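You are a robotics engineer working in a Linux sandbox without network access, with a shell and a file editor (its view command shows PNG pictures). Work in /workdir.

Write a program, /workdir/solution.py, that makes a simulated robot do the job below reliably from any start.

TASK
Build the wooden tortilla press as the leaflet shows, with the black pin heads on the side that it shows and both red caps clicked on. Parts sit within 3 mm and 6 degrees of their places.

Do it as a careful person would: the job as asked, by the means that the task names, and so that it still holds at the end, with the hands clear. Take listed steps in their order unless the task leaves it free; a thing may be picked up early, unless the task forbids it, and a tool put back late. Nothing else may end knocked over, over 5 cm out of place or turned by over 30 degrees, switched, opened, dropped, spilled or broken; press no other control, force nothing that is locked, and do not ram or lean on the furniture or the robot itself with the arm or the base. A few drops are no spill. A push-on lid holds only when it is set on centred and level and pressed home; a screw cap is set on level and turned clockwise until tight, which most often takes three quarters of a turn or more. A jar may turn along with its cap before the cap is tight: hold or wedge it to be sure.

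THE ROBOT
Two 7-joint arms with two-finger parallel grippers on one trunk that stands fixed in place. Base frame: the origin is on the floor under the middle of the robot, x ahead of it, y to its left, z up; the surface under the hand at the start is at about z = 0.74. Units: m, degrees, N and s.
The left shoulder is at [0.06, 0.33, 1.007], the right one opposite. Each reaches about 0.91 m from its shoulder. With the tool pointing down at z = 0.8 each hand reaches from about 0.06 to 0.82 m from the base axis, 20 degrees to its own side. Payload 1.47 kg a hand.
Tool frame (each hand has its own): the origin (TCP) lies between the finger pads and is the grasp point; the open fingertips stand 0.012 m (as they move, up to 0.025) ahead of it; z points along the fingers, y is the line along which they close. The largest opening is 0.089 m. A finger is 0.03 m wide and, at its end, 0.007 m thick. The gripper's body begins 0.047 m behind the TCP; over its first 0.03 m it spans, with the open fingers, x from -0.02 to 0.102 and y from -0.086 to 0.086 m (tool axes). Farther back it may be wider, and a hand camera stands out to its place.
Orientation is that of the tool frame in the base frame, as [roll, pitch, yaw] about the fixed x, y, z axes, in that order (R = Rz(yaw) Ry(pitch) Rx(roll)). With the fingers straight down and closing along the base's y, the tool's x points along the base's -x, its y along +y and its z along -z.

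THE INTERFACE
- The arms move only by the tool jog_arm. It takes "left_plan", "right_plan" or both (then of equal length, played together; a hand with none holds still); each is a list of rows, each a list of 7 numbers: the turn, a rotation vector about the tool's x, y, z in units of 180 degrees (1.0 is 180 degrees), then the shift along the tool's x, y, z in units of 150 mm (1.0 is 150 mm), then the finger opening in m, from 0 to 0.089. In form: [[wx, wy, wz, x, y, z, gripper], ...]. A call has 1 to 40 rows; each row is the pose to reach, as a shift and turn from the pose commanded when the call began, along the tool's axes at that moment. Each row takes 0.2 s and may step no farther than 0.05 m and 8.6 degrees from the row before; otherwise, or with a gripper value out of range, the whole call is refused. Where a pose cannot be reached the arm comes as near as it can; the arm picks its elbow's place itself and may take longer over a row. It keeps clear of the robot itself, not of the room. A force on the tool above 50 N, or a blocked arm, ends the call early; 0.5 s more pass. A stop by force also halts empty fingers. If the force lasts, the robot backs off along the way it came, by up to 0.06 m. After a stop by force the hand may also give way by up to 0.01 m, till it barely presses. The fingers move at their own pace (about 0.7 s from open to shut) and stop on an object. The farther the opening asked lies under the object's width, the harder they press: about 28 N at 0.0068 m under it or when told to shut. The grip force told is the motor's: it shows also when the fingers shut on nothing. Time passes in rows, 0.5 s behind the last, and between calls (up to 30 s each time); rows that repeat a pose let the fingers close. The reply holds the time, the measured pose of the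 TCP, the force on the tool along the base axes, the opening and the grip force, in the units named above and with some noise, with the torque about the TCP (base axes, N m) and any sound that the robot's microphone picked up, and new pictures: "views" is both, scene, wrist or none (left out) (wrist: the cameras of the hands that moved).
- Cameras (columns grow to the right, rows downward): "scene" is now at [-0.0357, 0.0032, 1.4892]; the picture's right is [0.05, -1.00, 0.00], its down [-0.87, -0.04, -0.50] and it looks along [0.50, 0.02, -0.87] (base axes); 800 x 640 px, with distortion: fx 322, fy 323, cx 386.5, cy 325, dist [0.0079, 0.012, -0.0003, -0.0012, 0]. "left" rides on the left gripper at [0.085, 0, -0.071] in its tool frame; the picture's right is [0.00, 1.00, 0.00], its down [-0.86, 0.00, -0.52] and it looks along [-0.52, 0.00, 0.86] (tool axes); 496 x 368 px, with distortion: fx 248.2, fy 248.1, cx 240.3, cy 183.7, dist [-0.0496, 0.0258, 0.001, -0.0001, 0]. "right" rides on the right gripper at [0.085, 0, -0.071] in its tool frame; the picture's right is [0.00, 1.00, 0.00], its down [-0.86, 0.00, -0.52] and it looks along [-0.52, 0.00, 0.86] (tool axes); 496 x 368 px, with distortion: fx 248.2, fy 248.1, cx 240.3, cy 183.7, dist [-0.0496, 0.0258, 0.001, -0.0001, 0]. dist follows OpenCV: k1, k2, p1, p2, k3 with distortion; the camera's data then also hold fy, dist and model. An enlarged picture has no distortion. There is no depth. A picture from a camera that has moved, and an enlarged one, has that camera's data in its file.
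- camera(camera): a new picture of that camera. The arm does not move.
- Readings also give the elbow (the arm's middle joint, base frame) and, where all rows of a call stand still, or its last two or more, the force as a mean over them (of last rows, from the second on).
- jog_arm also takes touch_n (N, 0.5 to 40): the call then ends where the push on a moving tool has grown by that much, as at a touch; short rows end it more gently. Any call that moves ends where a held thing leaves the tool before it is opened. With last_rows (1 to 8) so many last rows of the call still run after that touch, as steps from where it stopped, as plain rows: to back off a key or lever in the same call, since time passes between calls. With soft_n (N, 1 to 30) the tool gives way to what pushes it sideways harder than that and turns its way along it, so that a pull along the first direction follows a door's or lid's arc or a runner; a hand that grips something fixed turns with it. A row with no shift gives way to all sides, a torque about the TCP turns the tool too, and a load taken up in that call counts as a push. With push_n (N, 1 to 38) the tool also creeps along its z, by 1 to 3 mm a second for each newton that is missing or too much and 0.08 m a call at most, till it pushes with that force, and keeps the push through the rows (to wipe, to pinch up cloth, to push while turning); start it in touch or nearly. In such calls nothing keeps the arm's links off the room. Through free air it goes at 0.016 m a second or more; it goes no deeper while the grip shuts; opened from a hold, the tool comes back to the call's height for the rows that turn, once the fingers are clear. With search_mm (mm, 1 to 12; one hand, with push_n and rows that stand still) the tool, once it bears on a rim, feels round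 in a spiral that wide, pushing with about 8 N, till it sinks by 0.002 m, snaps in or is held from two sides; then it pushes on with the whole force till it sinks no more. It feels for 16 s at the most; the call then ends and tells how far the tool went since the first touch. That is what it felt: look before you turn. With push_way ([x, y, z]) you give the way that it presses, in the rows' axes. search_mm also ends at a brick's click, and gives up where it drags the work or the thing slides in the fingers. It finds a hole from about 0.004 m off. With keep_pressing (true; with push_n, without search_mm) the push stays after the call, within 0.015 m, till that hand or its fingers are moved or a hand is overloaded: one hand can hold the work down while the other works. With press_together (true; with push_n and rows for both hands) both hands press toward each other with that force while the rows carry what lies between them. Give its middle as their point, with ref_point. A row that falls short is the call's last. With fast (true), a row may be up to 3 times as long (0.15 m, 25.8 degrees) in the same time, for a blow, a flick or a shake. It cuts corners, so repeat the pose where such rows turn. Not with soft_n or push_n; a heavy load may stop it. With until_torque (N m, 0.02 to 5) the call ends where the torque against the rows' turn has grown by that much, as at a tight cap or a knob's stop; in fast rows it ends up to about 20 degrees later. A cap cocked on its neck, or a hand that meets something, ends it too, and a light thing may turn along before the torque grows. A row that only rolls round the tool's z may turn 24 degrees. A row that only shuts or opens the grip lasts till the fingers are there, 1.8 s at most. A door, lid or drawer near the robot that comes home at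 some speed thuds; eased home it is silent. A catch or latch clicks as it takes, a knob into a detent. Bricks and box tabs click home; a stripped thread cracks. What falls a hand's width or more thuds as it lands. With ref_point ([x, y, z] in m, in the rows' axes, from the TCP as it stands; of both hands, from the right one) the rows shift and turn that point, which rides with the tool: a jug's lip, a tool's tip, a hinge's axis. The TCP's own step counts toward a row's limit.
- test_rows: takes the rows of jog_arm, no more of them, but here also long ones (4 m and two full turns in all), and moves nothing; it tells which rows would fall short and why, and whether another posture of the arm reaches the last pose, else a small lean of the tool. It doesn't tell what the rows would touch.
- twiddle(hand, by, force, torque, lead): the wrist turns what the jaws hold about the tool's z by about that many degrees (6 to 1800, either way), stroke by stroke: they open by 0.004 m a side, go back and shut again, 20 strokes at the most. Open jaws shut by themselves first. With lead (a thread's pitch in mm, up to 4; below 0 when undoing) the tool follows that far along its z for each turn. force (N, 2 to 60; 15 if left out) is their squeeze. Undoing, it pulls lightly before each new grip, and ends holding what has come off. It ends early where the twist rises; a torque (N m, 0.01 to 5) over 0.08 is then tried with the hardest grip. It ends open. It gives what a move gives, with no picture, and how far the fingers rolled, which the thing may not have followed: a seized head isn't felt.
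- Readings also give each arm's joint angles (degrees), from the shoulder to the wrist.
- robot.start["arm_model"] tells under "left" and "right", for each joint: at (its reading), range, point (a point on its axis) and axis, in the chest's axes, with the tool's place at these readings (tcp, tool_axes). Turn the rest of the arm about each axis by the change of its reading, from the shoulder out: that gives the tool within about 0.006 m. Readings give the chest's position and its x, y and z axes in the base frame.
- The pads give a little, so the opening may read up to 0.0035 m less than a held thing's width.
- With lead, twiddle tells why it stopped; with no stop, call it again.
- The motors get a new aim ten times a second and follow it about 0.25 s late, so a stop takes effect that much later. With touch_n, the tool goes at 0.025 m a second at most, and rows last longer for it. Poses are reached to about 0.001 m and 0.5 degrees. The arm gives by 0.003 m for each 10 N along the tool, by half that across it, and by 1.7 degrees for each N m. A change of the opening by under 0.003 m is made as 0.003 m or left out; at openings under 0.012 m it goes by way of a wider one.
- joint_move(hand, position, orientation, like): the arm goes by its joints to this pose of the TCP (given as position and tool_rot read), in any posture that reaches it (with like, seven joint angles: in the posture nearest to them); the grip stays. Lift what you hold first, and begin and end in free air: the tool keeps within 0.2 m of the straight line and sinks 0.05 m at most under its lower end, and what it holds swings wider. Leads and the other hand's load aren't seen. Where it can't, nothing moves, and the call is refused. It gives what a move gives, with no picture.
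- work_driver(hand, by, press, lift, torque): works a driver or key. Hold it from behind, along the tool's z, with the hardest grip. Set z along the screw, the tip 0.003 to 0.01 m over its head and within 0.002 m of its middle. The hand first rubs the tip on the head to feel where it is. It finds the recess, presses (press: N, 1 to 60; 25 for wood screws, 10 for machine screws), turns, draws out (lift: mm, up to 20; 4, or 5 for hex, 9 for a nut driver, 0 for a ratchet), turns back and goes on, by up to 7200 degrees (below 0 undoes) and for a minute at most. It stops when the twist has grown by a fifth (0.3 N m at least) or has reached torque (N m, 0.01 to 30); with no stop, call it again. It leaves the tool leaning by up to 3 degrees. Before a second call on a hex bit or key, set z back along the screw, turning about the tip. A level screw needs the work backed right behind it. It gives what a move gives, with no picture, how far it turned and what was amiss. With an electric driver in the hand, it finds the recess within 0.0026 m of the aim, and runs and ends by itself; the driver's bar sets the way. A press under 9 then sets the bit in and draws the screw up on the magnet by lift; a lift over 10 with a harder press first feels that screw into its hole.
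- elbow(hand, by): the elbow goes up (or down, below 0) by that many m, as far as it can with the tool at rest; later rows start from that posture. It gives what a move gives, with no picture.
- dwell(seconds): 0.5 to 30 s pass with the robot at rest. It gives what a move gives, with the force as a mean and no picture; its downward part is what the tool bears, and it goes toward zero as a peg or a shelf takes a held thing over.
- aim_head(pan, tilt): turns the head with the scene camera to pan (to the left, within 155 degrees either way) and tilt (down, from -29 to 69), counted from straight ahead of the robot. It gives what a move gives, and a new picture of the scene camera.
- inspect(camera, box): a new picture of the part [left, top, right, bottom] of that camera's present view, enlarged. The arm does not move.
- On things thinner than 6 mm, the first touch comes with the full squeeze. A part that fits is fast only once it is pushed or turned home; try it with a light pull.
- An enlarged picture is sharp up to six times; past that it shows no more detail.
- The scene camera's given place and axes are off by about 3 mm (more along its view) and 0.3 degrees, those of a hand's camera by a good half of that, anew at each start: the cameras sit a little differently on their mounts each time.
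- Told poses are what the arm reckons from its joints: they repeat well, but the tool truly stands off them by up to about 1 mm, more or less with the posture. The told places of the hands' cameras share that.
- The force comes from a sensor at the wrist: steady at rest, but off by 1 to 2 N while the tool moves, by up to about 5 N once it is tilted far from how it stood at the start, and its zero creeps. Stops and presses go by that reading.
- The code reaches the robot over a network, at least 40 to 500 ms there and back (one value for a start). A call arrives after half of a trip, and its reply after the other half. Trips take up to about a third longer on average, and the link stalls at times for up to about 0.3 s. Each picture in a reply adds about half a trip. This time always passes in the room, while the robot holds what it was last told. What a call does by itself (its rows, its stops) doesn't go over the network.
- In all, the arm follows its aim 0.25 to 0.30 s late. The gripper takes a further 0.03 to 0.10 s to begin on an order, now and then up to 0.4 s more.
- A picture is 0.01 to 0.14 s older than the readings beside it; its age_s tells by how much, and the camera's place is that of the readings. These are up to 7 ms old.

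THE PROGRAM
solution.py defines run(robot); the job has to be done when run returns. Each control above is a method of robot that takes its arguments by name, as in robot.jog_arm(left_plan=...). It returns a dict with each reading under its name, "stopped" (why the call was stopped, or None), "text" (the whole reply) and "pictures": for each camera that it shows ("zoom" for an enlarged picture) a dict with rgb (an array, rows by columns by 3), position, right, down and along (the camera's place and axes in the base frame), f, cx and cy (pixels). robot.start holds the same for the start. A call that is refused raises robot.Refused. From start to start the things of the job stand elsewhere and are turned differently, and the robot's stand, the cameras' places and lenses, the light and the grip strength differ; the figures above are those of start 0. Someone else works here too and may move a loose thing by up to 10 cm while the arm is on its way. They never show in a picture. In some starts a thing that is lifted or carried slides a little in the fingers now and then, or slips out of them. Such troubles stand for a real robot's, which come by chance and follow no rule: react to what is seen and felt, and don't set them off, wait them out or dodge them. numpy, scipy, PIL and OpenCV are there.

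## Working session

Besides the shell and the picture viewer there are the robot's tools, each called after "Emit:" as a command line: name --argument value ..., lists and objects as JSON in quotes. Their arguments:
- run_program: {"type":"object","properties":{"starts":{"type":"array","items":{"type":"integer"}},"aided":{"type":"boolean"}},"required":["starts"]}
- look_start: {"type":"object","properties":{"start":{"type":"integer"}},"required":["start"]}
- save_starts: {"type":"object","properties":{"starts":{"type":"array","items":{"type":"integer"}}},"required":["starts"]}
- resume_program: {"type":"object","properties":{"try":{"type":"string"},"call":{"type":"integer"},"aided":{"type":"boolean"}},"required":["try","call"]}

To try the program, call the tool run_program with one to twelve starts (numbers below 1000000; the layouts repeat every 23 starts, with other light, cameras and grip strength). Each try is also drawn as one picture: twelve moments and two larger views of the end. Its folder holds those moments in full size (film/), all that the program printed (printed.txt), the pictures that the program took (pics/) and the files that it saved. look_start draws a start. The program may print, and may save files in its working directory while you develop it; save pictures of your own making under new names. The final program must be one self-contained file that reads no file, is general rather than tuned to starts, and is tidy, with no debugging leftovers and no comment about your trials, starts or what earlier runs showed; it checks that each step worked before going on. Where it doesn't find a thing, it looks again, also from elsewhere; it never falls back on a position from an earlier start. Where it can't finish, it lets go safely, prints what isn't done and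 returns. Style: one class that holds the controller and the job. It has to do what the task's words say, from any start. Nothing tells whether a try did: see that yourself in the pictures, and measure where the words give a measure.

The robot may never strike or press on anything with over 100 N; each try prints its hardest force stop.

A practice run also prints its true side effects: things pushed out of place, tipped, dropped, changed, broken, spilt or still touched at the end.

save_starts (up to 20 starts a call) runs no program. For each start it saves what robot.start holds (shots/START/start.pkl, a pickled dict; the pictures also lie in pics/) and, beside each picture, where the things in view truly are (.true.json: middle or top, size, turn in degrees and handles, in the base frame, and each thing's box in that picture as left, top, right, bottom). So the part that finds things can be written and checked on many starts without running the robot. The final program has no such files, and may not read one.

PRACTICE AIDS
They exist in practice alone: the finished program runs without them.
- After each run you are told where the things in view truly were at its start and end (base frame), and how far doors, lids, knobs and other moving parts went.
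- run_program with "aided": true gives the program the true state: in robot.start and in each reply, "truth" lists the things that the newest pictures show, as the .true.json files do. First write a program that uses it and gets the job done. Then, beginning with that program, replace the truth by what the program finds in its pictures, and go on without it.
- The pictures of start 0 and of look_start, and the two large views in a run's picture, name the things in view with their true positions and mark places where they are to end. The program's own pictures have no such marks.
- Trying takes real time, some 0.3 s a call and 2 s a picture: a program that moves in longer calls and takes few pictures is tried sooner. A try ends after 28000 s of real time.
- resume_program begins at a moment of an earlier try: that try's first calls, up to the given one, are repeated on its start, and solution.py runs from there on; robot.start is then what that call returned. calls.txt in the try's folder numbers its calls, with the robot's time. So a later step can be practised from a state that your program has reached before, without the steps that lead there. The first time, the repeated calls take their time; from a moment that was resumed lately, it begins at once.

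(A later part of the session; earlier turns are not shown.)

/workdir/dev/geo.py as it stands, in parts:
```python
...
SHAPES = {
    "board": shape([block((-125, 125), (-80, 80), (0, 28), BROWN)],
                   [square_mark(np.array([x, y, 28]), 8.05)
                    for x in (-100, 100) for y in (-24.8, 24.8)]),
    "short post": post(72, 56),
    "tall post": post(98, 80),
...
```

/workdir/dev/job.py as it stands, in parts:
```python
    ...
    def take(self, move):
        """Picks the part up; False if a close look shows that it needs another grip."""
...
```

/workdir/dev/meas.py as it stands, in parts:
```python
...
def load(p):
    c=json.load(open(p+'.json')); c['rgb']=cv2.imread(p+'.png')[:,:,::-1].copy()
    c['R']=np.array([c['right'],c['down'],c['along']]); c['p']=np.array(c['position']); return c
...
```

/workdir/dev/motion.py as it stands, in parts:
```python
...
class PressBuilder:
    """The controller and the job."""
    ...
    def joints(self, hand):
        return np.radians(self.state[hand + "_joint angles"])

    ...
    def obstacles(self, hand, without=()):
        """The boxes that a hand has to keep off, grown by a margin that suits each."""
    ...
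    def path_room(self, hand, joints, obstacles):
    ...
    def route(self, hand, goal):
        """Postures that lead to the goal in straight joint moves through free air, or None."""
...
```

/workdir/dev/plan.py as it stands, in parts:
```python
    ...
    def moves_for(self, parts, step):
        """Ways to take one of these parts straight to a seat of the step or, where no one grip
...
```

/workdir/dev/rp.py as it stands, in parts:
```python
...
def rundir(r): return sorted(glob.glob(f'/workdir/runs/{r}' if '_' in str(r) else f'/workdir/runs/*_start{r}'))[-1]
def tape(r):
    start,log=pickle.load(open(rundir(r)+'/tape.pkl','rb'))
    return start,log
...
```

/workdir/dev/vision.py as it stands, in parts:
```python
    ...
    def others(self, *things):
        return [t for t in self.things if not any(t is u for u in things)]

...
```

Emit:
run_program --starts '[70,71,72,76,77,80]'

```text
start 70: the program ran to its end; ended at 1118 s after 531 calls; force stops 0; side effects: none; picture: runs/015_start70/film.png
truly, at the start (base frame, m): press board middle [0.683, 0.051, 0.754], turned 90.0 degrees; short hinge post middle [0.83, 0.381, 0.776], turned 152.0 degrees; short hinge post middle [0.736, 0.162, 0.776], turned 97.0 degrees; tall lever post middle [0.461, 0.222, 0.789], turned -144.0 degrees; tall lever post middle [0.436, 0.335, 0.789], turned -133.0 degrees; painted press lid middle [0.621, -0.169, 0.762], turned 89.0 degrees; press lever middle [0.621, -0.355, 0.752], turned -121.0 degrees; steel pin middle [0.678, 0.338, 0.756], turned -1.0 degrees; steel pin middle [0.618, 0.338, 0.756], turned -1.0 degrees; red end cap middle [0.831, 0.218, 0.749], turned -54.0 degrees; red end cap middle [0.505, 0.365, 0.749], turned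 175.0 degrees; leaflet middle [0.38, -0.032, 0.873], turned 95.0 degrees; pin rest middle [0.648, 0.333, 0.748], turned 89.0 degrees; parts block middle [0.67, 0.22, 0.753], turned 90.0 degrees
truly, at the end (base frame, m): press board middle [0.683, 0.051, 0.754], turned 90.0 degrees; short hinge post middle [0.584, 0.027, 0.78], turned -91.0 degrees; short hinge post middle [0.584, 0.076, 0.78], turned -90.0 degrees; tall lever post middle [0.784, 0.025, 0.793], turned 90.0 degrees; tall lever post middle [0.784, 0.075, 0.793], turned 90.0 degrees; painted press lid middle [0.667, 0.051, 0.79], turned 90.0 degrees; press lever middle [0.671, 0.051, 0.824], turned 90.0 degrees; steel pin middle [0.584, 0.054, 0.799], turned 0.0 degrees; steel pin middle [0.784, 0.055, 0.823], turned 0.0 degrees; red end cap middle [0.584, 0.007, 0.799], turned 0.0 degrees; red end cap middle [0.784, 0.007, 0.823], turned -1.0 degrees
Setback: the cap slipped out of the fingers.
Setback: the cap slipped out of the fingers.
The press is built.

start 71: the program ran to its end; ended at 1571 s after 582 calls; force stops 0; side effects: none; picture: runs/015_start71/film.png
truly, at the start (base frame, m): press board middle [0.651, -0.026, 0.754], turned 97.0 degrees; short hinge post middle [0.828, -0.104, 0.776], turned -75.0 degrees; short hinge post middle [0.804, 0.283, 0.776], turned -70.0 degrees; tall lever post middle [0.633, 0.355, 0.789], turned -164.0 degrees; tall lever post middle [0.736, 0.195, 0.789], turned -16.0 degrees; painted press lid middle [0.686, -0.292, 0.762], turned -139.0 degrees; press lever middle [0.582, -0.525, 0.752], turned -77.0 degrees; steel pin middle [0.616, 0.249, 0.756], turned -9.0 degrees; steel pin middle [0.557, 0.258, 0.756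], turned -9.0 degrees; red end cap middle [0.745, 0.278, 0.749], turned 11.0 degrees; red end cap middle [0.571, 0.361, 0.749], turned -173.0 degrees; leaflet middle [0.372, -0.096, 0.873], turned 95.0 degrees; parts block middle [0.67, 0.12, 0.753], turned 90.0 degrees
truly, at the end (base frame, m): press board middle [0.653, -0.026, 0.754], turned 97.0 degrees; short hinge post middle [0.557, -0.062, 0.78], turned 97.0 degrees; short hinge post middle [0.551, -0.014, 0.78], turned 97.0 degrees; tall lever post middle [0.755, -0.039, 0.793], turned -83.0 degrees; tall lever post middle [0.749, 0.012, 0.793], turned -82.0 degrees; painted press lid middle [0.636, -0.028, 0.79], turned 97.0 degrees; press lever middle [0.639, -0.028, 0.824], turned 96.0 degrees; steel pin middle [0.751, -0.009, 0.824], turned -176.0 degrees; steel pin middle [0.554, -0.033, 0.799], turned 7.0 degrees; red end cap middle [0.254, 0.2, 0.749], turned 161.0 degrees; red end cap middle [0.56, -0.08, 0.799], turned -173.0 degrees
Setback: the arm found no way with the cap.
Setback: no grip takes a cap to its place.
Setback: no grip takes a cap to its place.
Setback: the cap is not where it was.
Setback: no cap is to be seen.
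Setback: no grip takes a cap to its place.
Setback: the cap is not where it was.
Setback: no cap is to be seen.
Setback: the cap is not where it was.
Setback: no cap is to be seen.
Setback: no grip takes a cap to its place.
Setback: no grip takes a cap to its place.
Not done: cap of step 8

start 72: the program ran to its end; ended at 835 s after 395 calls; force stops 0; side effects: none; picture: runs/015_start72/film.png
truly, at the start (base frame, m): press board middle [0.57, -0.052, 0.754], turned -106.0 degrees; short hinge post middle [0.617, -0.515, 0.776], turned 32.0 degrees; short hinge post middle [0.464, -0.315, 0.776], turned 83.0 degrees; tall lever post middle [0.726, -0.338, 0.789], turned 133.0 degrees; tall lever post middle [0.748, -0.005, 0.789], turned 174.0 degrees; painted press lid middle [0.486, 0.179, 0.762], turned 79.0 degrees; press lever middle [0.612, 0.345, 0.752], turned -84.0 degrees; steel pin middle [0.563, -0.342, 0.756], turned 170.0 degrees; steel pin middle [0.622, -0.352, 0.756], turned 170.0 degrees; red end cap middle [0.39, -0.084, 0.749], turned 158.0 degrees; red end cap middle [0.41, -0.225, 0.749], turned -18.0 degrees; parts block middle [0.58, -0.22, 0.753], turned -90.0 degrees; pin rest middle [0.594, -0.343, 0.748], turned -100.0 degrees
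truly, at the end (base frame, m): press board middle [0.57, -0.053, 0.754], turned -106.0 degrees; short hinge post middle [0.659, -0.103, 0.78], turned 74.0 degrees; short hinge post middle [0.672, -0.057, 0.78], turned -106.0 degrees; tall lever post middle [0.481, -0.001, 0.793], turned -106.0 degrees; tall lever post middle [0.467, -0.048, 0.793], turned -106.0 degrees; painted press lid middle [0.586, -0.058, 0.79], turned -106.0 degrees; press lever middle [0.585, -0.057, 0.824], turned -106.0 degrees; steel pin middle [0.474, -0.028, 0.823], turned 164.0 degrees; steel pin middle [0.664, -0.083, 0.799], turned 164.0 degrees; red end cap middle [0.677, -0.037, 0.799], turned 164.0 degrees; red end cap middle [0.487, 0.017, 0.823], turned 164.0 degrees
Setback: the tall post slipped out of the fingers.
The press is built.

start 76: the program ran to its end; ended at 651 s after 338 calls; force stops 0; side effects: none; picture: runs/015_start76/film.png
truly, at the start (base frame, m): press board middle [0.416, 0.094, 0.754], turned -82.0 degrees; short hinge post middle [0.31, -0.198, 0.776], turned 69.0 degrees; short hinge post middle [0.619, -0.272, 0.776], turned -60.0 degrees; tall lever post middle [0.515, -0.304, 0.789], turned -3.0 degrees; tall lever post middle [0.443, -0.121, 0.789], turned -92.0 degrees; painted press lid middle [0.509, 0.373, 0.762], turned -121.0 degrees; press lever middle [0.301, 0.485, 0.752], turned 8.0 degrees; steel pin middle [0.47, -0.202, 0.756], turned 177.0 degrees; steel pin middle [0.53, -0.205, 0.756], turned 177.0 degrees; red end cap middle [0.659, -0.026, 0.749], turned 90.0 degrees; red end cap middle [0.321, -0.336, 0.749], turned 75.0 degrees; pin rest middle [0.5, -0.199, 0.748], turned -93.0 degrees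; parts block middle [0.43, -0.07, 0.753], turned -90.0 degrees; leaflet middle [0.789, 0.014, 0.873], turned -90.0 degrees
truly, at the end (base frame, m): press board middle [0.417, 0.094, 0.754], turned -82.0 degrees; short hinge post middle [0.512, 0.132, 0.78], turned -82.0 degrees; short hinge post middle [0.519, 0.084, 0.78], turned 98.0 degrees; tall lever post middle [0.314, 0.104, 0.793], turned 98.0 degrees; tall lever post middle [0.321, 0.056, 0.793], turned -82.0 degrees; painted press lid middle [0.435, 0.096, 0.79], turned -82.0 degrees; press lever middle [0.431, 0.095, 0.824], turned -82.0 degrees; steel pin middle [0.318, 0.077, 0.823], turned -172.0 degrees; steel pin middle [0.516, 0.105, 0.799], turned -172.0 degrees; red end cap middle [0.311, 0.123, 0.823], turned -172.0 degrees; red end cap middle [0.51, 0.151, 0.799], turned 8.0 degrees
Setback: no grip takes a lid to its place.
Setback: no grip takes a lid to its place.
The press is built.

start 77: the program ran to its end; ended at 762 s after 414 calls; force stops 0; side effects: none; picture: runs/015_start77/film.png
truly, at the start (base frame, m): press board middle [0.553, -0.015, 0.754], turned -90.0 degrees; short hinge post middle [0.348, 0.112, 0.776], turned 70.0 degrees; short hinge post middle [0.355, 0.004, 0.776], turned -132.0 degrees; tall lever post middle [0.441, -0.225, 0.789], turned -90.0 degrees; tall lever post middle [0.608, -0.235, 0.789], turned 15.0 degrees; painted press lid middle [0.647, 0.211, 0.762], turned -87.0 degrees; press lever middle [0.439, 0.428, 0.752], turned -25.0 degrees; steel pin middle [0.622, -0.325, 0.756], turned 178.0 degrees; steel pin middle [0.682, -0.327, 0.756], turned 178.0 degrees; red end cap middle [0.696, -0.211, 0.749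], turned -38.0 degrees; red end cap middle [0.38, -0.235, 0.749], turned -28.0 degrees; pin rest middle [0.652, -0.322, 0.748], turned -92.0 degrees; parts block middle [0.53, -0.17, 0.753], turned -90.0 degrees
truly, at the end (base frame, m): press board middle [0.557, -0.015, 0.754], turned -91.0 degrees; short hinge post middle [0.656, -0.041, 0.78], turned -91.0 degrees; short hinge post middle [0.657, 0.007, 0.78], turned 89.0 degrees; tall lever post middle [0.457, -0.038, 0.793], turned -91.0 degrees; tall lever post middle [0.457, 0.011, 0.793], turned 89.0 degrees; painted press lid middle [0.574, -0.015, 0.79], turned -91.0 degrees; press lever middle [0.572, -0.016, 0.824], turned -91.0 degrees; steel pin middle [0.656, -0.02, 0.799], turned 179.0 degrees; steel pin middle [0.457, -0.017, 0.823], turned 179.0 degrees; red end cap middle [0.458, 0.03, 0.823], turned -1.0 degrees; red end cap middle [0.656, 0.027, 0.799], turned -1.0 degrees
The press is built.

start 80: the program ran to its end; ended at 851 s after 394 calls; force stops 0; side effects: none; picture: runs/015_start80/film.png
truly, at the start (base frame, m): press board middle [0.39, -0.033, 0.754], turned -88.0 degrees; short hinge post middle [0.57, -0.22, 0.749], turned 132.0 degrees; short hinge post middle [0.598, 0.055, 0.776], turned -122.0 degrees; tall lever post middle [0.415, -0.437, 0.789], turned 166.0 degrees; tall lever post middle [0.59, -0.127, 0.789], turned 157.0 degrees; painted press lid middle [0.534, 0.224, 0.762], turned -119.0 degrees; press lever middle [0.332, 0.31, 0.752], turned -13.0 degrees; steel pin middle [0.54, -0.303, 0.756], turned 4.0 degrees; steel pin middle [0.6, -0.298, 0.756], turned -177.0 degrees; red end cap middle [0.34, -0.237, 0.749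], turned -167.0 degrees; pin rest middle [0.569, -0.295, 0.748], turned -86.0 degrees; parts block middle [0.427, -0.165, 0.753], turned -91.0 degrees; leaflet middle [0.783, 0.036, 0.873], turned -92.0 degrees
truly, at the end (base frame, m): press board middle [0.392, -0.033, 0.754], turned -88.0 degrees; short hinge post middle [0.491, -0.006, 0.78], turned -88.0 degrees; short hinge post middle [0.493, -0.054, 0.78], turned 92.0 degrees; tall lever post middle [0.291, -0.011, 0.793], turned -88.0 degrees; tall lever post middle [0.293, -0.061, 0.793], turned -88.0 degrees; painted press lid middle [0.411, -0.032, 0.79], turned -88.0 degrees; press lever middle [0.407, -0.032, 0.824], turned -88.0 degrees; steel pin middle [0.293, -0.039, 0.823], turned 2.0 degrees; steel pin middle [0.492, -0.033, 0.799], turned 2.0 degrees; red end cap middle [0.49, 0.014, 0.799], turned -178.0 degrees; red end cap middle [0.291, 0.008, 0.823], turned -178.0 degrees
The press is built.
```

```bash
cd /workdir/dev; ./lg 015_start71 380 600 220
```

```text
381 review pin 81 0.83 0.17
381 review cap 136 0.11 -1.09
387 review pin 178 0.7 0.27
387 review cap 136 0.11 -1.09
387 survey 5 14s [[1.7 5.9 -2.9 | -0.2 -0.1 -0.1] [0.8 1.1 -3.0 | 0 0 0] [0 -1.4 1.3 | 0 0 0]]
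389 move cap right 3.5 True [-0.221 0.879 -0.423 0.656 -0.09 0.816] [ 0.184 0.445 -0.876 0.755 -0.074 0.838]
392 part cap [0.19 0.24] 141 [0 -0.9 0 | 0.1 0 0]
392 setback the cap is not where it was
400 review pin 81 0.83 0.17
400 review cap 136 0.11 -1.1
406 review pin 177 0.7 0.26
406 review cap 136 0.1 -1.09
409 review pin 259 0.69 0.25
409 review cap 180 0.24 -0.98
412 review pin 267 0.68 0.13
412 review cap 268 0.22 -0.87
418 review pin 267 0.68 0.14
418 review cap 272 0.22 -0.87
424 review pin 267 0.68 0.13
424 review cap 265 0.23 -0.87
424 survey 12 61s [[1.7 5.9 -2.9 | -0.2 -0.1 -0.1] [0.8 1.1 -3.0 | 0 0 0] [0 -1.4 1.3 | 0 0 0]]
426 setback no cap is to be seen
432 review pin 81 0.81 0.17
432 review cap 136 0.11 -1.1
438 review pin 116 0.76 -0.07
438 review cap 232 0.13 -0.94
438 survey 5 12s [[1.7 5.9 -2.9 | -0.2 -0.1 -0.1] [0.8 1.1 -3.0 | 0 0 0] [0 -1.4 1.3 | 0 0 0]]
440 setback no grip takes a cap to its place
446 review pin 81 0.83 0.18
446 review cap 136 0.11 -1.1
452 review pin 174 0.69 0.24
452 review cap 136 0.11 -1.08
452 survey 5 13s [[1.7 5.9 -2.9 | -0.2 -0.1 -0.1] [0.8 1.1 -3.0 | 0 0 0] [0 -1.4 1.3 | 0 0 0]]
454 move cap right 4.8 True [ 0.24 0.349 -0.906 0.638 -0.094 0.821] [ 0.184 0.444 -0.877 0.753 -0.074 0.846]
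457 part cap [0.19 0.2] 133 [-0.1 3.9 -7.5 | 13.7 0 0]
457 setback the cap is not where it was
465 review pin 81 0.83 0.18
465 review cap 136 0.11 -1.1
471 review pin 175 0.68 0.21
471 review cap 136 0.1 -1.04
474 review pin 256 0.67 0.22
474 review cap 182 0.23 -1.0
477 review pin 264 0.65 0.11
477 review cap 273 0.21 -0.89
483 review pin 264 0.65 0.11
483 review cap 272 0.22 -0.9
489 review pin 263 0.65 0.11
489 review cap 273 0.21 -0.9
489 survey 12 71s [[1.7 5.9 -2.9 | -0.2 -0.1 -0.1] [0.8 1.1 -3.0 | 0 0 0] [0 -1.4 1.3 | 0 0 0]]
491 setback no cap is to be seen
497 review pin 81 0.83 0.18
497 review cap 136 0.11 -1.11
503 review pin 159 0.68 0.31
503 review cap 153 0.11 -1.01
503 survey 5 15s [[1.7 5.9 -2.9 | -0.2 -0.1 -0.1] [0.8 1.1 -3.0 | 0 0 0] [0 -1.4 1.3 | 0 0 0]]
505 move cap right 5.0 True [ 0.242 0.348 -0.906 0.639 -0.094 0.82 ] [ 0.184 0.445 -0.876 0.753 -0.074 0.846]
508 part cap [0.18 0.21] 134 [0 4.6 3.3 | 8.6 0 0]
508 setback the cap is not where it was
516 review pin 81 0.82 0.18
516 review cap 136 0.11 -1.11
522 review pin 81 0.82 0.13
522 review cap 235 0.13 -0.87
525 review pin 164 0.73 0.19
525 review cap 275 0.21 -0.88
528 review pin 170 0.72 0.07
528 review cap 365 0.21 -0.8
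534 review pin 170 0.72 0.07
534 review cap 369 0.2 -0.8
540 review pin 170 0.72 0.07
540 review cap 369 0.21 -0.81
540 survey 12 71s [[1.7 5.9 -2.9 | -0.2 -0.1 -0.1] [0.8 1.1 -3.0 | 0 0 0] [0 -1.4 1.3 | 0 0 0]]
542 setback no cap is to be seen
548 review pin 81 0.81 0.17
548 review cap 136 0.11 -1.1
554 review pin 166 0.68 0.29
554 review cap 136 0.12 -1.08
554 survey 5 14s [[1.7 5.9 -2.9 | -0.2 -0.1 -0.1] [0.8 1.1 -3.0 | 0 0 0] [0 -1.4 1.3 | 0 0 0]]
556 setback no grip takes a cap to its place
562 review pin 81 0.83 0.17
562 review cap 136 0.11 -1.1
568 review pin 174 0.69 0.21
568 review cap 141 0.11 -1.05
568 survey 5 14s [[1.7 5.9 -2.9 | -0.2 -0.1 -0.1] [0.8 1.1 -3.0 | 0 0 0] [0 -1.4 1.3 | 0 0 0]]
570 setback no grip takes a cap to its place
576 review pin 81 0.82 0.17
576 review cap 136 0.11 -1.1
582 review pin 123 0.74 0.25
582 review cap 194 0.14 -0.93
582 survey 5 14s [[1.7 5.9 -2.9 | -0.2 -0.1 -0.1] [0.8 1.1 -3.0 | 0 0 0] [0 -1.4 1.3 | 0 0 0]]
```

```bash
cd /workdir/dev; for r in 70 72 76; do echo == $r; grep -n -B9 -A4 setback ../runs/015_start$r/log.txt | grep -v things | cut -d- -f2- | cut -c1-200; done
```

```text
== 70
183 seated pin 0.83 44 [0.3 -0.7 -1.8 | 0.1 1.3 -0.0]
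184 move cap left 7.9 False [-0.084 -0.33  -0.94   0.504  0.365  0.771] [-0.017 -0.342 -0.94   0.586 -0.153  0.771]
187 part cap [0.78 0.49] 146 [-0.7 -0.2 -0.7 | 0.0 -0.1 0.0]
189 part cap [0.78 0.53] 145 [-0.2 0.2 -0.5 | 0.0 -0.0 0.0]
194 load cap [0.53 0.45 0.38] [-0.6 -0.2 -0.4 | -0.0 0.0 -0.0]
200 move cap right 5.5 True [-0.411  0.808 -0.423  0.596 -0.172  0.766] [ 0.003  0.426 -0.905  0.582 -0.01   0.819]
203 part cap [0.84 0.52] 144 [-0.4 -0.1 -0.2 | -0.0 0.0 -0.0]
205 part cap [0.82 0.5] 145 [0.1 -0.1 0.3 | -0.0 0.0 -0.0]
209 TEXT joint_move stopped (right hand): the held thing left the tool; the commanded pose
81:209 setback the cap slipped out of the fingers
216 review pin 95 0.73 0.23
216 review cap 71 0.28 -0.31
222 review pin 192 0.49 0.28
222 review cap 88 0.23 -0.31
-
379 load cap [0.61 0.55 0.49] [-0.3 0.2 0.5 | -0.0 0.4 -0.0]
384 move cap right 16.6 False [-0.003  0.007 -1.     0.706 -0.493  0.768] [-0.     0.    -1.     0.637 -0.505  0.768]
387 part cap [0.87 0.54] 148 [0.5 -0.7 0.2 | 0.0 -0.0 0.0]
389 part cap [0.89 0.56] 145 [-0.1 0.3 0.1 | 0.0 -0.0 0.0]
394 load cap [0.61 0.55 0.49] [-0.3 0.6 0.5 | 0.0 0.5 -0.0]
399 move cap right 16.7 False [-0.     0.002 -1.     0.631 -0.495  0.768] [-0.    -0.    -1.     0.616 -0.333  0.768]
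402 part cap [0.88 0.47] 149 [-0.4 0.9 0.1 | 0.0 -0.0 0.0]
404 part cap [0.89 0.57] 145 [0.1 -0.2 0.3 | 0.0 0.0 0.0]
408 TEXT joint_move stopped (right hand): the held thing left the tool; the commanded pose heard: thud
157:408 setback the cap slipped out of the fingers
415 review pin 132 0.82 0.03
415 review cap 71 0.13 -0.85
421 review pin 174 0.74 0.1
421 review cap 113 0.15 -0.69
== 72
98 load tall post [0.58 0.5 0.44] [0.2 0.9 -0.4 | 0.7 0.2 -0.0]
99 press 0.96 [0.2 0.0 -0.0 | -0.0 0.0 -0.0] [boa:47:0.96]
101 fed tall post 0 0.2 [-0.3  0.3  0.7] stopped in row 20 (right hand): the force on the tool changed by as mu
105 press 0.91 [-0.0 0.2 0.0 | -0.0 0.0 -0.1] [boa:36:0.96 tal:108:0.89]
105 seated tall post 0.89 108 [0.2 -0.0 -0.2 | 0.1 0.1 -0.0]
107 move tall post right 1.9 True [ 0.501 -0.041 -0.865  0.743 -0.005  0.824] [-0.14  -0.48  -0.866  0.468 -0.043  0.827]
111 part tall post [0.89] 100 [0.8 -0.6 -0.4 | -0.1 -0.0 -1.3]
113 part tall post [0.92] 103 [0.3 0.2 -0.4 | -0.1 -0.2 -0.0]
116 TEXT jog_arm stopped in row 10 (right hand): the held thing left the tool; the comm
45:116 setback the tall post slipped out of the fingers
124 review short post 223 0.74 0.23
124 review short post 130 0.62 0.18
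124 review tall post 132 0.15 -0.69
124 review tall post 133 0.73 0.68
== 76
96 part tall post [0.86] 108 [0.4 1.7 -0.7 | -0.0 0.1 0.0]
98 part tall post [0.84] 116 [-0.2 -0.7 -0.6 | 0.1 0.1 0.1]
103 load tall post [0.52 0.45 0.39] [0.7 0.4 -0.3 | 0.2 0.1 0.0]
104 press 0.95 [0.4 1.3 -0.0 | -0.0 0.0 -0.2] [boa:41:0.94 tal:31:0.97]
107 load tall post [0.47 0.39 0.33] [0.5 0.5 -0.6 | 0.2 0.2 0.0]
108 press 0.94 [-0.0 -0.1 -0.0 | 0.0 0.0 0.0] [boa:21:0.92 tal:33:0.95]
110 fed tall post 0 -0.6 [-0.2 -0.3  0.1] None
114 press 0.86 [0.0 -0.1 -0.1 | -0.0 -0.0 0.0] [boa:18:0.95 tal:100:0.8 tal:33:0.97]
114 seated tall post 0.8 100 [-0.0 0.0 -0.9 | 0.2 -0.0 -0.4]
43:116 setback no grip takes a lid to its place
122 review tall post 155 0.91 0.93
122 review tall post 236 0.74 0.84
128 review tall post 172 0.87 0.7
128 review tall post 310 0.67 0.47
128 survey 5 21s [[1.2 1.7 -0.7 | 0.0 0.1 0.1] [2.0 -1.6 -0.3 | 0.0 0.0 0.0] [1.4 0.1 0.1 | 0.0 0.0 -0.0]]
50:128 setback no grip takes a lid to its place
134 review tall post 155 0.9 0.94
134 review tall post 252 0.75 0.84
140 review tall post 256 0.85 0.75
140 review tall post 365 0.7 0.54
```

```bash
cd /workdir/dev; ./lg 015_start71 290 381 230; grep things ../runs/015_start71/log.txt | cut -c1-420 | head -6; ls ../runs/015_start71/*survey*
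```

```text
294 move lever right 1.4 True [-0.147 -0.04 -0.988 0.564 -0.532 0.771] [ 0.176 0.019 -0.984 0.657 -0.025 0.842]
298 part lever [0.83] 152 [-0.5 1.9 -0.8 | 0 -0.1 -1.3]
300 part lever [0.77] 110 [-0.7 0.3 -0.3 | 0 0.2 0]
305 load lever [0.58 0.48 0.42] [0 0.4 0.1 | 0 0.1 -0.1]
306 press 0.85 [-1.4 -0.5 -0.8 | 0 0 -0.1] [boa:21:0.92 sho:12:0.56 sho:5:0.52 tal:25:0.96 tal:25:0.95 lid:67:0.82]
309 load lever [0.58 0.52 0.46] [-0.1 -0.2 0.2 | 0 0.4 -0.2]
310 press 0.85 [0.1 -0.2 0 | 0 0 -0.1] [boa:18:0.93 sho:9:0.66 sho:12:0.75 tal:27:0.82 tal:29:0.9 lid:62:0.86]
312 fed lever 0 0.8 [0.8 0.1 1.4] stop24
316 press 0.82 [-0.1 -0.6 -0.1 | 0 0 0] [boa:21:0.92 sho:53:0.82 sho:61:0.75 tal:69:0.93 tal:82:0.89 lid:82:0.75 pin:10:0.8 cap:41:0.49 lev:148:0.89]
316 seated lever 0.89 148 [0.5 -0.3 0.4 | 0.2 -1.6 0]
318 move pin left 1.8 True [-0.041 -0.251 -0.967 0.625 0.303 0.772] [ 0.234 -0.234 -0.944 0.741 0.044 0.84 ]
322 part pin [0.86] 147 [-0.4 0.6 1.7 | 0 -0.1 0]
324 part pin [0.88] 148 [-0.3 -0.3 0.3 | 0 0 0]
329 load pin [0.61 0.54 0.48] [-0.6 0.1 0.4 | 0.4 0 0]
330 press 0.73 [-0.2 1.0 0.7 | 0 0 -0.1] [boa:11:0.58 tal:48:0.59 tal:32:0.97 lid:11:0.74 lev:6:0.82]
333 load pin [0.61 0.53 0.47] [-0.3 0.5 0.3 | 0.4 -0.1 0]
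334 press 0.9 [-0.3 0 0.3 | 0 0 -0.1] [tal:80:0.88 tal:41:0.98 lid:10:0.81 lev:5:0.83]
337 fed pin 0 -1.7 [-0.5 -0.2 -0.6] None
341 press 0.82 [0.6 -0.2 0.1 | 0 0 0] [boa:14:0.75 tal:89:0.73 tal:45:0.94 lid:9:0.79 lev:10:0.9 pin:118:0.84]
341 seated pin 0.84 118 [-1.2 0.2 -0.5 | 0 0.4 0]
343 move cap left 6.6 False [ 0.282 0.5 -0.819 0.744 0.275 0.773] [-0.498 -0.284 -0.819 0.256 0.201 0.772]
347 part cap [0.93 0.55] 129 [0.1 0.6 -0.6 | 0 -0.1 0]
349 part cap [0.93 0.58] 134 [-0.1 -0.1 -0.5 | 0 0 0]
356 load cap [0.6 0.49 0.43] [-0.5 0.4 -0.1 | 0 0.1 0]
361 setback no grip takes a cap to its place
367 review pin 81 0.83 0.18
367 review cap 136 0.12 -1.1
373 review pin 172 0.72 0.18
373 review cap 156 0.23 -1.05
373 survey 5 14s [[1.7 5.9 -2.9 | -0.2 -0.1 -0.1] [0.8 1.1 -3.0 | 0 0 0] [0 -1.4 1.3 | 0 0 0]]
375 setback no grip takes a cap to its place
381 review pin 81 0.83 0.17
381 review cap 136 0.11 -1.09
19 things [lea:0.463,-0.090,0.739:z1.0:0.72 boa:0.652,-0.027,0.740:z1.0:0.91 lid:0.675,-0.280,0.740:z1.0:0.76 blo:0.670,0.120,0.740:z1.0:0.84 lev:0.569,-0.531,0.740:z1.0:0.67 res:0.585,0.249,0.740:z1.0:0.87 pin:0.561,0.289,0.755:z0.0:0.65 pin:0.622,0.280,0.754:z-0.0:0.68 tal:0.737,0.195,0.740:z1.0:0.83 tal:0.633,0.356,0.739:z1.0:0.83 sho:0.829,-0.105,0.740:z1.0:0.84 sho:0.805,0.284,0.740:z1.0:0.85 cap:0.570,0.362,0.7
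200 things [lea:0.463,-0.089,0.739:z1.0:0.72 boa:0.651,-0.027,0.741:z1.0:0.65 sho:0.548,-0.015,0.744:z1.0:0.78 sho:0.555,-0.064,0.744:z1.0:0.82 tal:0.747,0.011,0.745:z1.0:0.66 tal:0.753,-0.038,0.745:z1.0:0.76 lid:0.651,-0.026,0.769:z1.0:0.70 pin:0.547,-0.006,0.800:z0.0:0.70 blo:0.670,0.120,0.740:z1.0:0.86 lev:0.569,-0.531,0.741:z1.0:0.72 res:0.585,0.249,0.739:z1.0:0.81 pin:0.621,0.279,0.754:z-0.0:0.69 cap:0.745,0.278
373 things [lea:0.462,-0.089,0.740:z1.0:0.72 boa:0.652,-0.026,0.740:z1.0:0.66 sho:0.550,-0.014,0.743:z1.0:0.81 sho:0.557,-0.064,0.744:z1.0:0.87 tal:0.748,0.012,0.744:z1.0:0.69 tal:0.755,-0.038,0.744:z1.0:0.82 lid:0.652,-0.026,0.768:z1.0:0.58 pin:0.549,-0.005,0.799:z0.0:0.54 cap:0.557,-0.072,0.800:z0.0:0.47 lev:0.652,-0.026,0.812:z1.0:0.56 pin:0.747,0.021,0.824:z0.0:0.72 blo:0.669,0.120,0.740:z1.0:0.84 res:0.585,0.249
387 things [lea:0.462,-0.089,0.741:z1.0:0.72 boa:0.653,-0.026,0.740:z1.0:0.66 sho:0.550,-0.014,0.744:z1.0:0.78 sho:0.556,-0.064,0.744:z1.0:0.81 tal:0.749,0.011,0.745:z1.0:0.75 tal:0.755,-0.038,0.745:z1.0:0.84 lid:0.652,-0.026,0.768:z1.0:0.60 pin:0.549,-0.005,0.800:z0.0:0.59 cap:0.557,-0.072,0.800:z0.0:0.46 lev:0.652,-0.026,0.812:z1.0:0.55 pin:0.747,0.020,0.825:z0.0:0.70 blo:0.670,0.120,0.740:z1.0:0.83 res:0.585,0.249
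424 things [lea:0.464,-0.088,0.740:z1.0:0.64 boa:0.652,-0.026,0.741:z1.0:0.62 sho:0.550,-0.014,0.744:z1.0:0.74 sho:0.556,-0.063,0.745:z1.0:0.73 tal:0.748,0.012,0.745:z1.0:0.78 tal:0.755,-0.038,0.745:z1.0:0.78 lid:0.652,-0.026,0.769:z1.0:0.60 pin:0.549,-0.005,0.800:z0.0:0.61 cap:0.557,-0.072,0.801:z0.0:0.44 lev:0.652,-0.025,0.813:z1.0:0.60 pin:0.747,0.021,0.825:z0.0:0.68 blo:0.670,0.120,0.740:z1.0:0.85 res:0.585,0.249
438 things [lea:0.463,-0.090,0.740:z1.0:0.72 boa:0.652,-0.026,0.740:z1.0:0.68 sho:0.550,-0.014,0.744:z1.0:0.83 sho:0.556,-0.064,0.745:z1.0:0.78 tal:0.748,0.011,0.744:z1.0:0.75 tal:0.754,-0.038,0.745:z1.0:0.70 lid:0.652,-0.026,0.768:z1.0:0.61 pin:0.548,-0.005,0.800:z0.0:0.60 cap:0.557,-0.072,0.801:z0.0:0.42 lev:0.652,-0.026,0.812:z1.0:0.56 pin:0.747,0.020,0.824:z0.0:0.76 blo:0.669,0.120,0.740:z1.0:0.84 res:0.585,0.249
../runs/015_start71/v019_survey.jpg
../runs/015_start71/v200_survey.jpg
../runs/015_start71/v373_survey.jpg
../runs/015_start71/v387_survey.jpg
../runs/015_start71/v424_survey.jpg
../runs/015_start71/v438_survey.jpg
../runs/015_start71/v452_survey.jpg
../runs/015_start71/v489_survey.jpg
../runs/015_start71/v503_survey.jpg
../runs/015_start71/v540_survey.jpg
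../runs/015_start71/v554_survey.jpg
../runs/015_start71/v568_survey.jpg
../runs/015_start71/v582_survey.jpg
```

View /workdir/runs/015_start71/film.png

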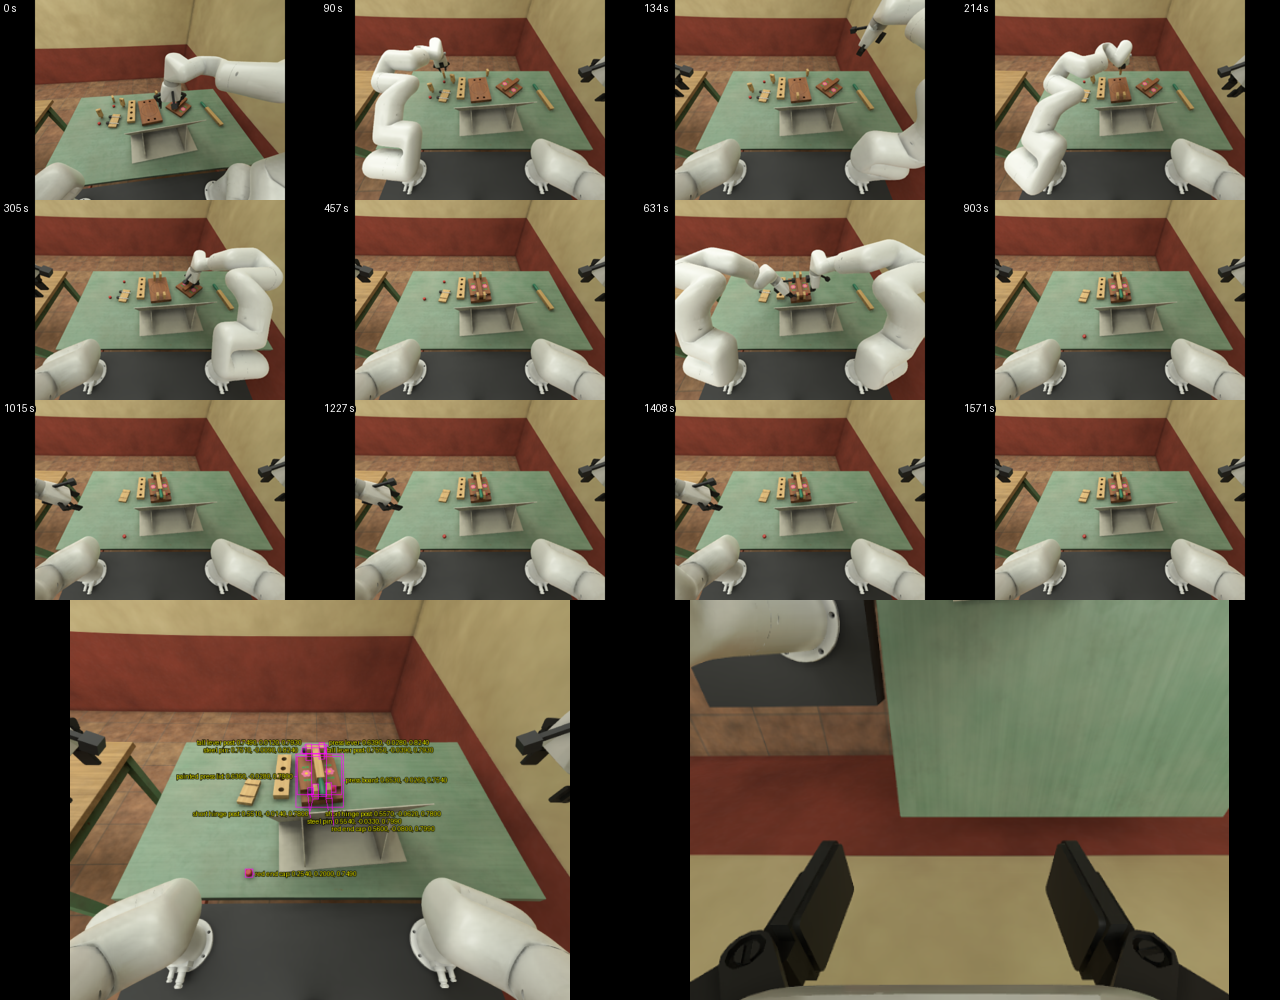

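```bash
cd /workdir/dev; grep things ../runs/015_start71/log.txt | awk '{print $1, $NF}'; ./lg 015_start71 165 215 200; cp ../runs/015_start71/v373_survey.jpg /workdir/pics/m.jpg
```

```text
19 cap:0.745,0.278,0.740:z1.0:0.71]
200 cap:0.555,0.404,0.739:z1.0:0.75]
373 cap:0.252,0.199,0.739:z1.0:0.73]
387 cap:0.652,-0.077,0.789:z1.0:0.32]
424 res:0.585,0.249,0.740:z1.0:0.84]
438 cap:0.657,-0.077,0.800:z0.0:0.32]
452 cap:0.654,-0.072,0.800:z-0.0:0.37]
489 res:0.585,0.249,0.740:z1.0:0.83]
503 cap:0.654,-0.072,0.799:z-0.0:0.32]
540 res:0.585,0.249,0.740:z1.0:0.83]
554 cap:0.645,-0.077,0.798:z0.0:0.30]
568 cap:0.252,0.199,0.739:z1.0:0.73]
582 cap:0.657,-0.074,0.799:z0.0:0.30]
166 fed pin 0 0.4 [0. 1.1 0.1] stop16
170 press 0.86 [0.3 0.5 0 | 0 0 -0.1] [boa:21:0.93 sho:19:0.81 lid:18:0.93 pin:84:0.84]
170 seated pin 0.84 84 [0.1 0.4 -0.2 | -0.2 0.2 0]
171 move cap left 10.3 False [-0.291 0.179 -0.94 0.569 0.363 0.771] [ 0.223 -0.26 -0.94 0.31 -0.406 0.771]
175 part cap [0.84 0.54] 146 [1.6 0.4 -0.2 | 0 0 0]
177 part cap [0.85 0.56] 145 [0.1 -0.1 0.1 | 0 0 0]
180 setback the arm found no way with the cap
182 load cap [0.6 0.52 0.46] [-0.7 0.9 -0.4 | 0 0 0]
194 review pin 82 0.69 0.21
194 review cap 124 0.34 -0.51
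200 review pin 179 0.7 0.09
200 review cap 233 0.25 -0.49
200 survey 5 18s [[1.7 5.9 -2.9 | -0.2 -0.1 -0.1] [0.8 1.1 -3.0 | 0 0 0] [0 -1.4 1.3 | 0 0 0]]
200 move cap left 8.0 False [ 0.145 -0.895 -0.423 0.551 0.424 0.767] [-0.412 0.093 -0.906 0.529 0.14 0.772]
203 part cap [0.88 0.57] 143 [-1.4 0.1 -0.4 | 0 0.1 0]
205 part cap [0.89 0.56] 144 [0.1 -0.2 0.1 | 0 0 0]
211 load cap [0.62 0.54 0.48] [0.9 0.8 -0.3 | 0 -0.1 0]
```

View /workdir/runs/015_start71/v373_survey.jpg

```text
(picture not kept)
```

```bash
cd /workdir/dev; ./lg 015_start70 200 540 200 | grep -v "review\| part \| press " ; grep things ../runs/015_start70/log.txt | awk '{print $1, $(NF-1), $NF}'
```

```text
200 move cap right 5.5 True [-0.411 0.808 -0.423 0.596 -0.172 0.766] [ 0.003 0.426 -0.905 0.582 -0.01 0.819]
209 TEXT joint_move stopped (right hand): the held thing left the tool; the commanded pose
209 setback the cap slipped out of the fingers
222 survey 5 18s [[-0.2 2.6 -0.4 | 0 0.1 0] [-1.8 0.3 3.1 | 0 0 0] [0.3 -2.0 -2.7 | 0 0 0]]
222 move cap left 8.6 False [ 0.491 0.299 -0.818 0.829 0.216 0.772] [-0.148 -0.554 -0.819 0.602 -0.149 0.772]
234 load cap [0.55 0.48 0.42] [0 0 -0.2 | 0 -0.2 0]
240 move cap right 5.4 True [-0.236 0.874 -0.424 0.607 -0.172 0.766] [ 0.003 0.427 -0.904 0.583 -0.01 0.82 ]
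251 load cap [0.59 0.51 0.45] [-0.6 0.6 0.3 | 0 0.2 0]
260 prop pin [0.7 -0.2 0.3 | 0 -0.2 -0.2] None
261 load cap [0.57 0.49 0.43] [-0.6 0.2 0.4 | 0.1 0.1 0]
264 fed cap 0 0.8 [ 0.5 -3.4 -0.2] None
265 squeeze 0 [-0.1 0.4] False
266 squeeze 2.1 [-0.4 0.8] False
267 squeeze 3.3 [-0.5 1.0] False
268 squeeze 4.6 [-0.4 1.1] False
269 squeeze 6.5 [-0.4 1.2] False
270 squeeze 8.3 [-0.4 1.4] False
271 squeeze 9.6 [-0.5 1.6] False
272 squeeze 10.8 [-0.6 1.9] False
273 TEXT jog_arm None heard: snap
273 squeeze 13.3 [-0.2 2.5] True
278 seated cap 0.8 146 [-1.1 -0.7 1.2 | 0.1 0 0]
285 move lever right 1.7 True [-0.283 0.168 -0.944 0.609 -0.347 0.772] [ 0.342 0.002 -0.94 0.684 0.052 0.844]
296 load lever [0.58 0.5 0.44] [0 -0.1 -0.1 | 0 0 0.1]
300 load lever [0.6 0.53 0.47] [0 -0.1 0 | 0 0.1 0.2]
303 fed lever 0 0.3 [-0.6 -0.2 0.3] stop24
307 seated lever 0.9 154 [0.4 0.3 0.7 | 0.1 -1.9 0]
309 move pin left 1.7 True [-0.009 -0.292 -0.956 0.619 0.393 0.772] [ 0.199 -0.257 -0.946 0.78 0.107 0.84 ]
319 load pin [0.4 0.31 0.25] [0.1 0.2 -0.4 | 0.3 0.2 0]
323 load pin [0.4 0.32 0.25] [-0.1 0.2 -0.5 | 0.4 0.2 0]
326 fed pin 0 26.7 [-1.1 -0.5 1.1] stop39
329 load pin [0.17 0.16 0.09 0.07 0 -0.15 -0.14] [-0.1 0.1 -0.5 | 0.4 0.2 0]
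332 fed pin 1 -1.5 [-1. -0.4 -1.3] None
336 seated pin 0.81 83 [-0.7 -0.8 -1.1 | -1.1 0.9 0.1]
337 move cap right 16.6 False [-0.002 -0. -1. 0.694 -0.106 0.769] [ 0. 0. -1. 0.735 -0.402 0.768]
348 load cap [0.58 0.53 0.47] [0 -0.7 0.6 | 0 0.1 0]
353 move cap right 16.7 False [ 0.002 0.002 -1. 0.735 -0.401 0.768] [-0. -0. -1. 0.636 -0.371 0.768]
364 load cap [0.59 0.54 0.48] [0.2 0.6 0.1 | 0 -0.5 0]
369 move cap right 16.7 False [ 0. 0.004 -1. 0.637 -0.368 0.767] [-0. -0. -1. 0.706 -0.493 0.768]
379 load cap [0.61 0.55 0.49] [-0.3 0.2 0.5 | 0 0.4 0]
384 move cap right 16.6 False [-0.003 0.007 -1. 0.706 -0.493 0.768] [-0. 0. -1. 0.637 -0.505 0.768]
394 load cap [0.61 0.55 0.49] [-0.3 0.6 0.5 | 0 0.5 0]
399 move cap right 16.7 False [-0. 0.002 -1. 0.631 -0.495 0.768] [-0. -0. -1. 0.616 -0.333 0.768]
408 TEXT joint_move stopped (right hand): the held thing left the tool; the commanded pose heard: thud
408 setback the cap slipped out of the fingers
439 survey 11 60s [[-0.2 2.6 -0.4 | 0 0.1 0] [-1.8 0.3 3.1 | 0 0 0] [0.3 -2.0 -2.7 | 0 0 0]]
441 move cap right 3.6 True [ 0.294 -0.493 -0.819 0.771 -0.238 0.773] [ 0.293 0.818 -0.495 0.782 -0.016 0.826]
453 load cap [0.59 0.52 0.45] [-0.2 0.1 0.1 | 0 0 0]
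463 prop pin [0.3 0.4 0.3 | 0 -0.1 -0.1] None
464 load cap [0.58 0.5 0.44] [-0.1 0 -0.2 | 0 0 0]
467 fed cap 0 0.4 [ 0.4 -2.6 0.2] None
468 squeeze 0 [-0.4 0.4] False
469 squeeze 1.4 [-0.4 0.5] False
470 squeeze 2.2 [-0.9 1.0] False
471 squeeze 4.0 [-0.6 1.1] False
472 squeeze 5.0 [-0.4 1.0] False
473 squeeze 6.7 [-0.6 1.1] False
474 squeeze 7.8 [-0.5 1.1] False
475 squeeze 8.9 [-0.6 1.2] False
476 squeeze 10.7 [-0.5 1.2] False
477 squeeze 12.5 [-0.5 1.3] False
478 squeeze 14.1 [-0.5 1.4] False
479 squeeze 15.1 [-0.6 1.5] False
480 squeeze 16.0 [-0.6 1.5] False
481 squeeze 17.3 [-0.6 1.5] False
482 squeeze 17.4 [-0.5 1.6] False
483 squeeze 18.6 [-0.4 1.5] False
484 squeeze 19.0 [-0.3 1.5] False
489 seated cap 0.85 106 [-1.6 -0.6 3.8 | 0 -0.6 0]
495 prop cap [1.4 -0.4 0.3 | -0.1 0.1 0.1] None
496 squeeze 0 [-0.6 1.3] False
497 squeeze 1.1 [-0.6 1.4] False
498 squeeze 2.8 [-0.5 1.2] False
499 squeeze 3.8 [-0.5 1.3] False
500 squeeze 4.8 [-0.5 1.5] False
501 squeeze 6.4 [-0.5 1.7] False
502 squeeze 7.6 [-0.4 1.7] False
503 squeeze 8.7 [-0.5 2.0] False
504 squeeze 10.8 [-0.7 2.3] False
505 squeeze 11.8 [-0.6 2.5] False
506 squeeze 13.3 [-0.6 2.7] False
507 squeeze 15.3 [-0.6 2.9] False
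508 TEXT jog_arm None heard: snap
508 squeeze 16.5 [-0.1 3.2] True
531 survey 5 11s [[-0.2 2.6 -0.4 | 0 0.1 0] [-1.8 0.3 3.1 | 0 0 0] [0.3 -2.0 -2.7 | 0 0 0]]
24 cap:0.831,0.218,0.740:z1.0:0.69 cap:0.504,0.366,0.740:z1.0:0.61]
222 cap:0.700,-0.104,0.758:z-1.0:0.74 cap:0.831,0.218,0.740:z1.0:0.65]
439 res:0.649,0.333,0.739:z1.0:0.86 cap:0.773,-0.240,0.741:z1.0:0.76]
531 blo:0.670,0.221,0.739:z1.0:0.80 res:0.649,0.333,0.739:z1.0:0.81]
```

```bash
cd /workdir/dev; cat > r1.py <<'E'
exec(open('/workdir/dev/rp.py').read())
def at_plan(r,n):
    start,log=tape(r); snaps=pickle.load(open(rundir(r)+'/snaps.pkl','rb'))
    m=max(s[0] for s in snaps if s[0]<=n and s[1]=='plan'); k=[i for i,s in enumerate(snaps) if s[0]==m and s[1]=='plan'][0]
    b=PressBuilder(Record(start=start)); b.__dict__.update(pickle.loads(snaps[k][2]))
    for t in b.things+[p for p in b.load.values() if p]+[s.part for s in b.seats if s.part]+([b.board] if b.board else []): t.shape=SHAPES[t.kind]
    return b,next(s for s in b.steps if not all(x.part for x in s))
if __name__=='__main__':
  for r,n in (('015_start71',361),('015_start76',116)):
    b,step=at_plan(r,n)
    due=[t for t in b.others(*[s.part for s in b.seats]) if t.kind==step[0].kind]
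    for m in sorted(b.moves_for(due,step),key=b.cost)[:5]:
        ob=b.obstacles(m.hand); q=m.take.joints
        t=time.time(); w=b.route(m.hand,q)
        print(r,m.hand,round(m.cost,1),bool(m.seat),np.degrees(q).round(),np.degrees(b.joints(m.hand)).round(),b.path_room(m.hand,np.array([b.joints(m.hand),q]),ob),w is not None,round(time.time()-t,2))
        print('    ',b.path_room(m.hand,np.linspace(b.joints(m.hand),q,15),ob))
E
python3 r1.py
```

```text
015_start71 right 3.7 True [  52.   52.    0.   64.   41.  101. -134.] [ -25.  -39.   -1.  120.   -1.   99. -116.] [0.03  0.004] False 0.13
     [ 0.03   0.03   0.03   0.03   0.03   0.03   0.03   0.03   0.03   0.03   0.03   0.029 -0.012 -0.021  0.004]
015_start71 right 3.9 True [  55.   44.    0.   73.   35.   92. -134.] [ -25.  -39.   -1.  120.   -1.   99. -116.] [0.03  0.005] False 0.13
     [ 0.03   0.03   0.03   0.03   0.03   0.03   0.03   0.03   0.03   0.03   0.03   0.025 -0.017 -0.022  0.005]
015_start71 right 4.3 True [42. 47. 29. 70.  6. 89. 50.] [ -25.  -39.   -1.  120.   -1.   99. -116.] [0.03  0.019] False 0.12
     [ 0.03   0.03   0.03   0.03   0.03   0.03   0.03   0.03   0.03   0.03   0.03   0.019 -0.012 -0.015  0.019]
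015_start71 right 5.0 True [  42.   47.   29.   70.    6.   89. -130.] [ -25.  -39.   -1.  120.   -1.   99. -116.] [0.03  0.019] False 0.12
     [ 0.03   0.03   0.03   0.03   0.03   0.03   0.03   0.03   0.03   0.03   0.03   0.024 -0.018 -0.013  0.019]
015_start71 right 5.9 True [ 52.  43.  29.  72. -18.  89.   6.] [ -25.  -39.   -1.  120.   -1.   99. -116.] [0.03 0.03] False 0.12
     [ 0.03   0.03   0.03   0.03   0.03   0.03   0.03   0.03   0.03   0.03   0.03   0.019 -0.018  0.015  0.03 ]
```

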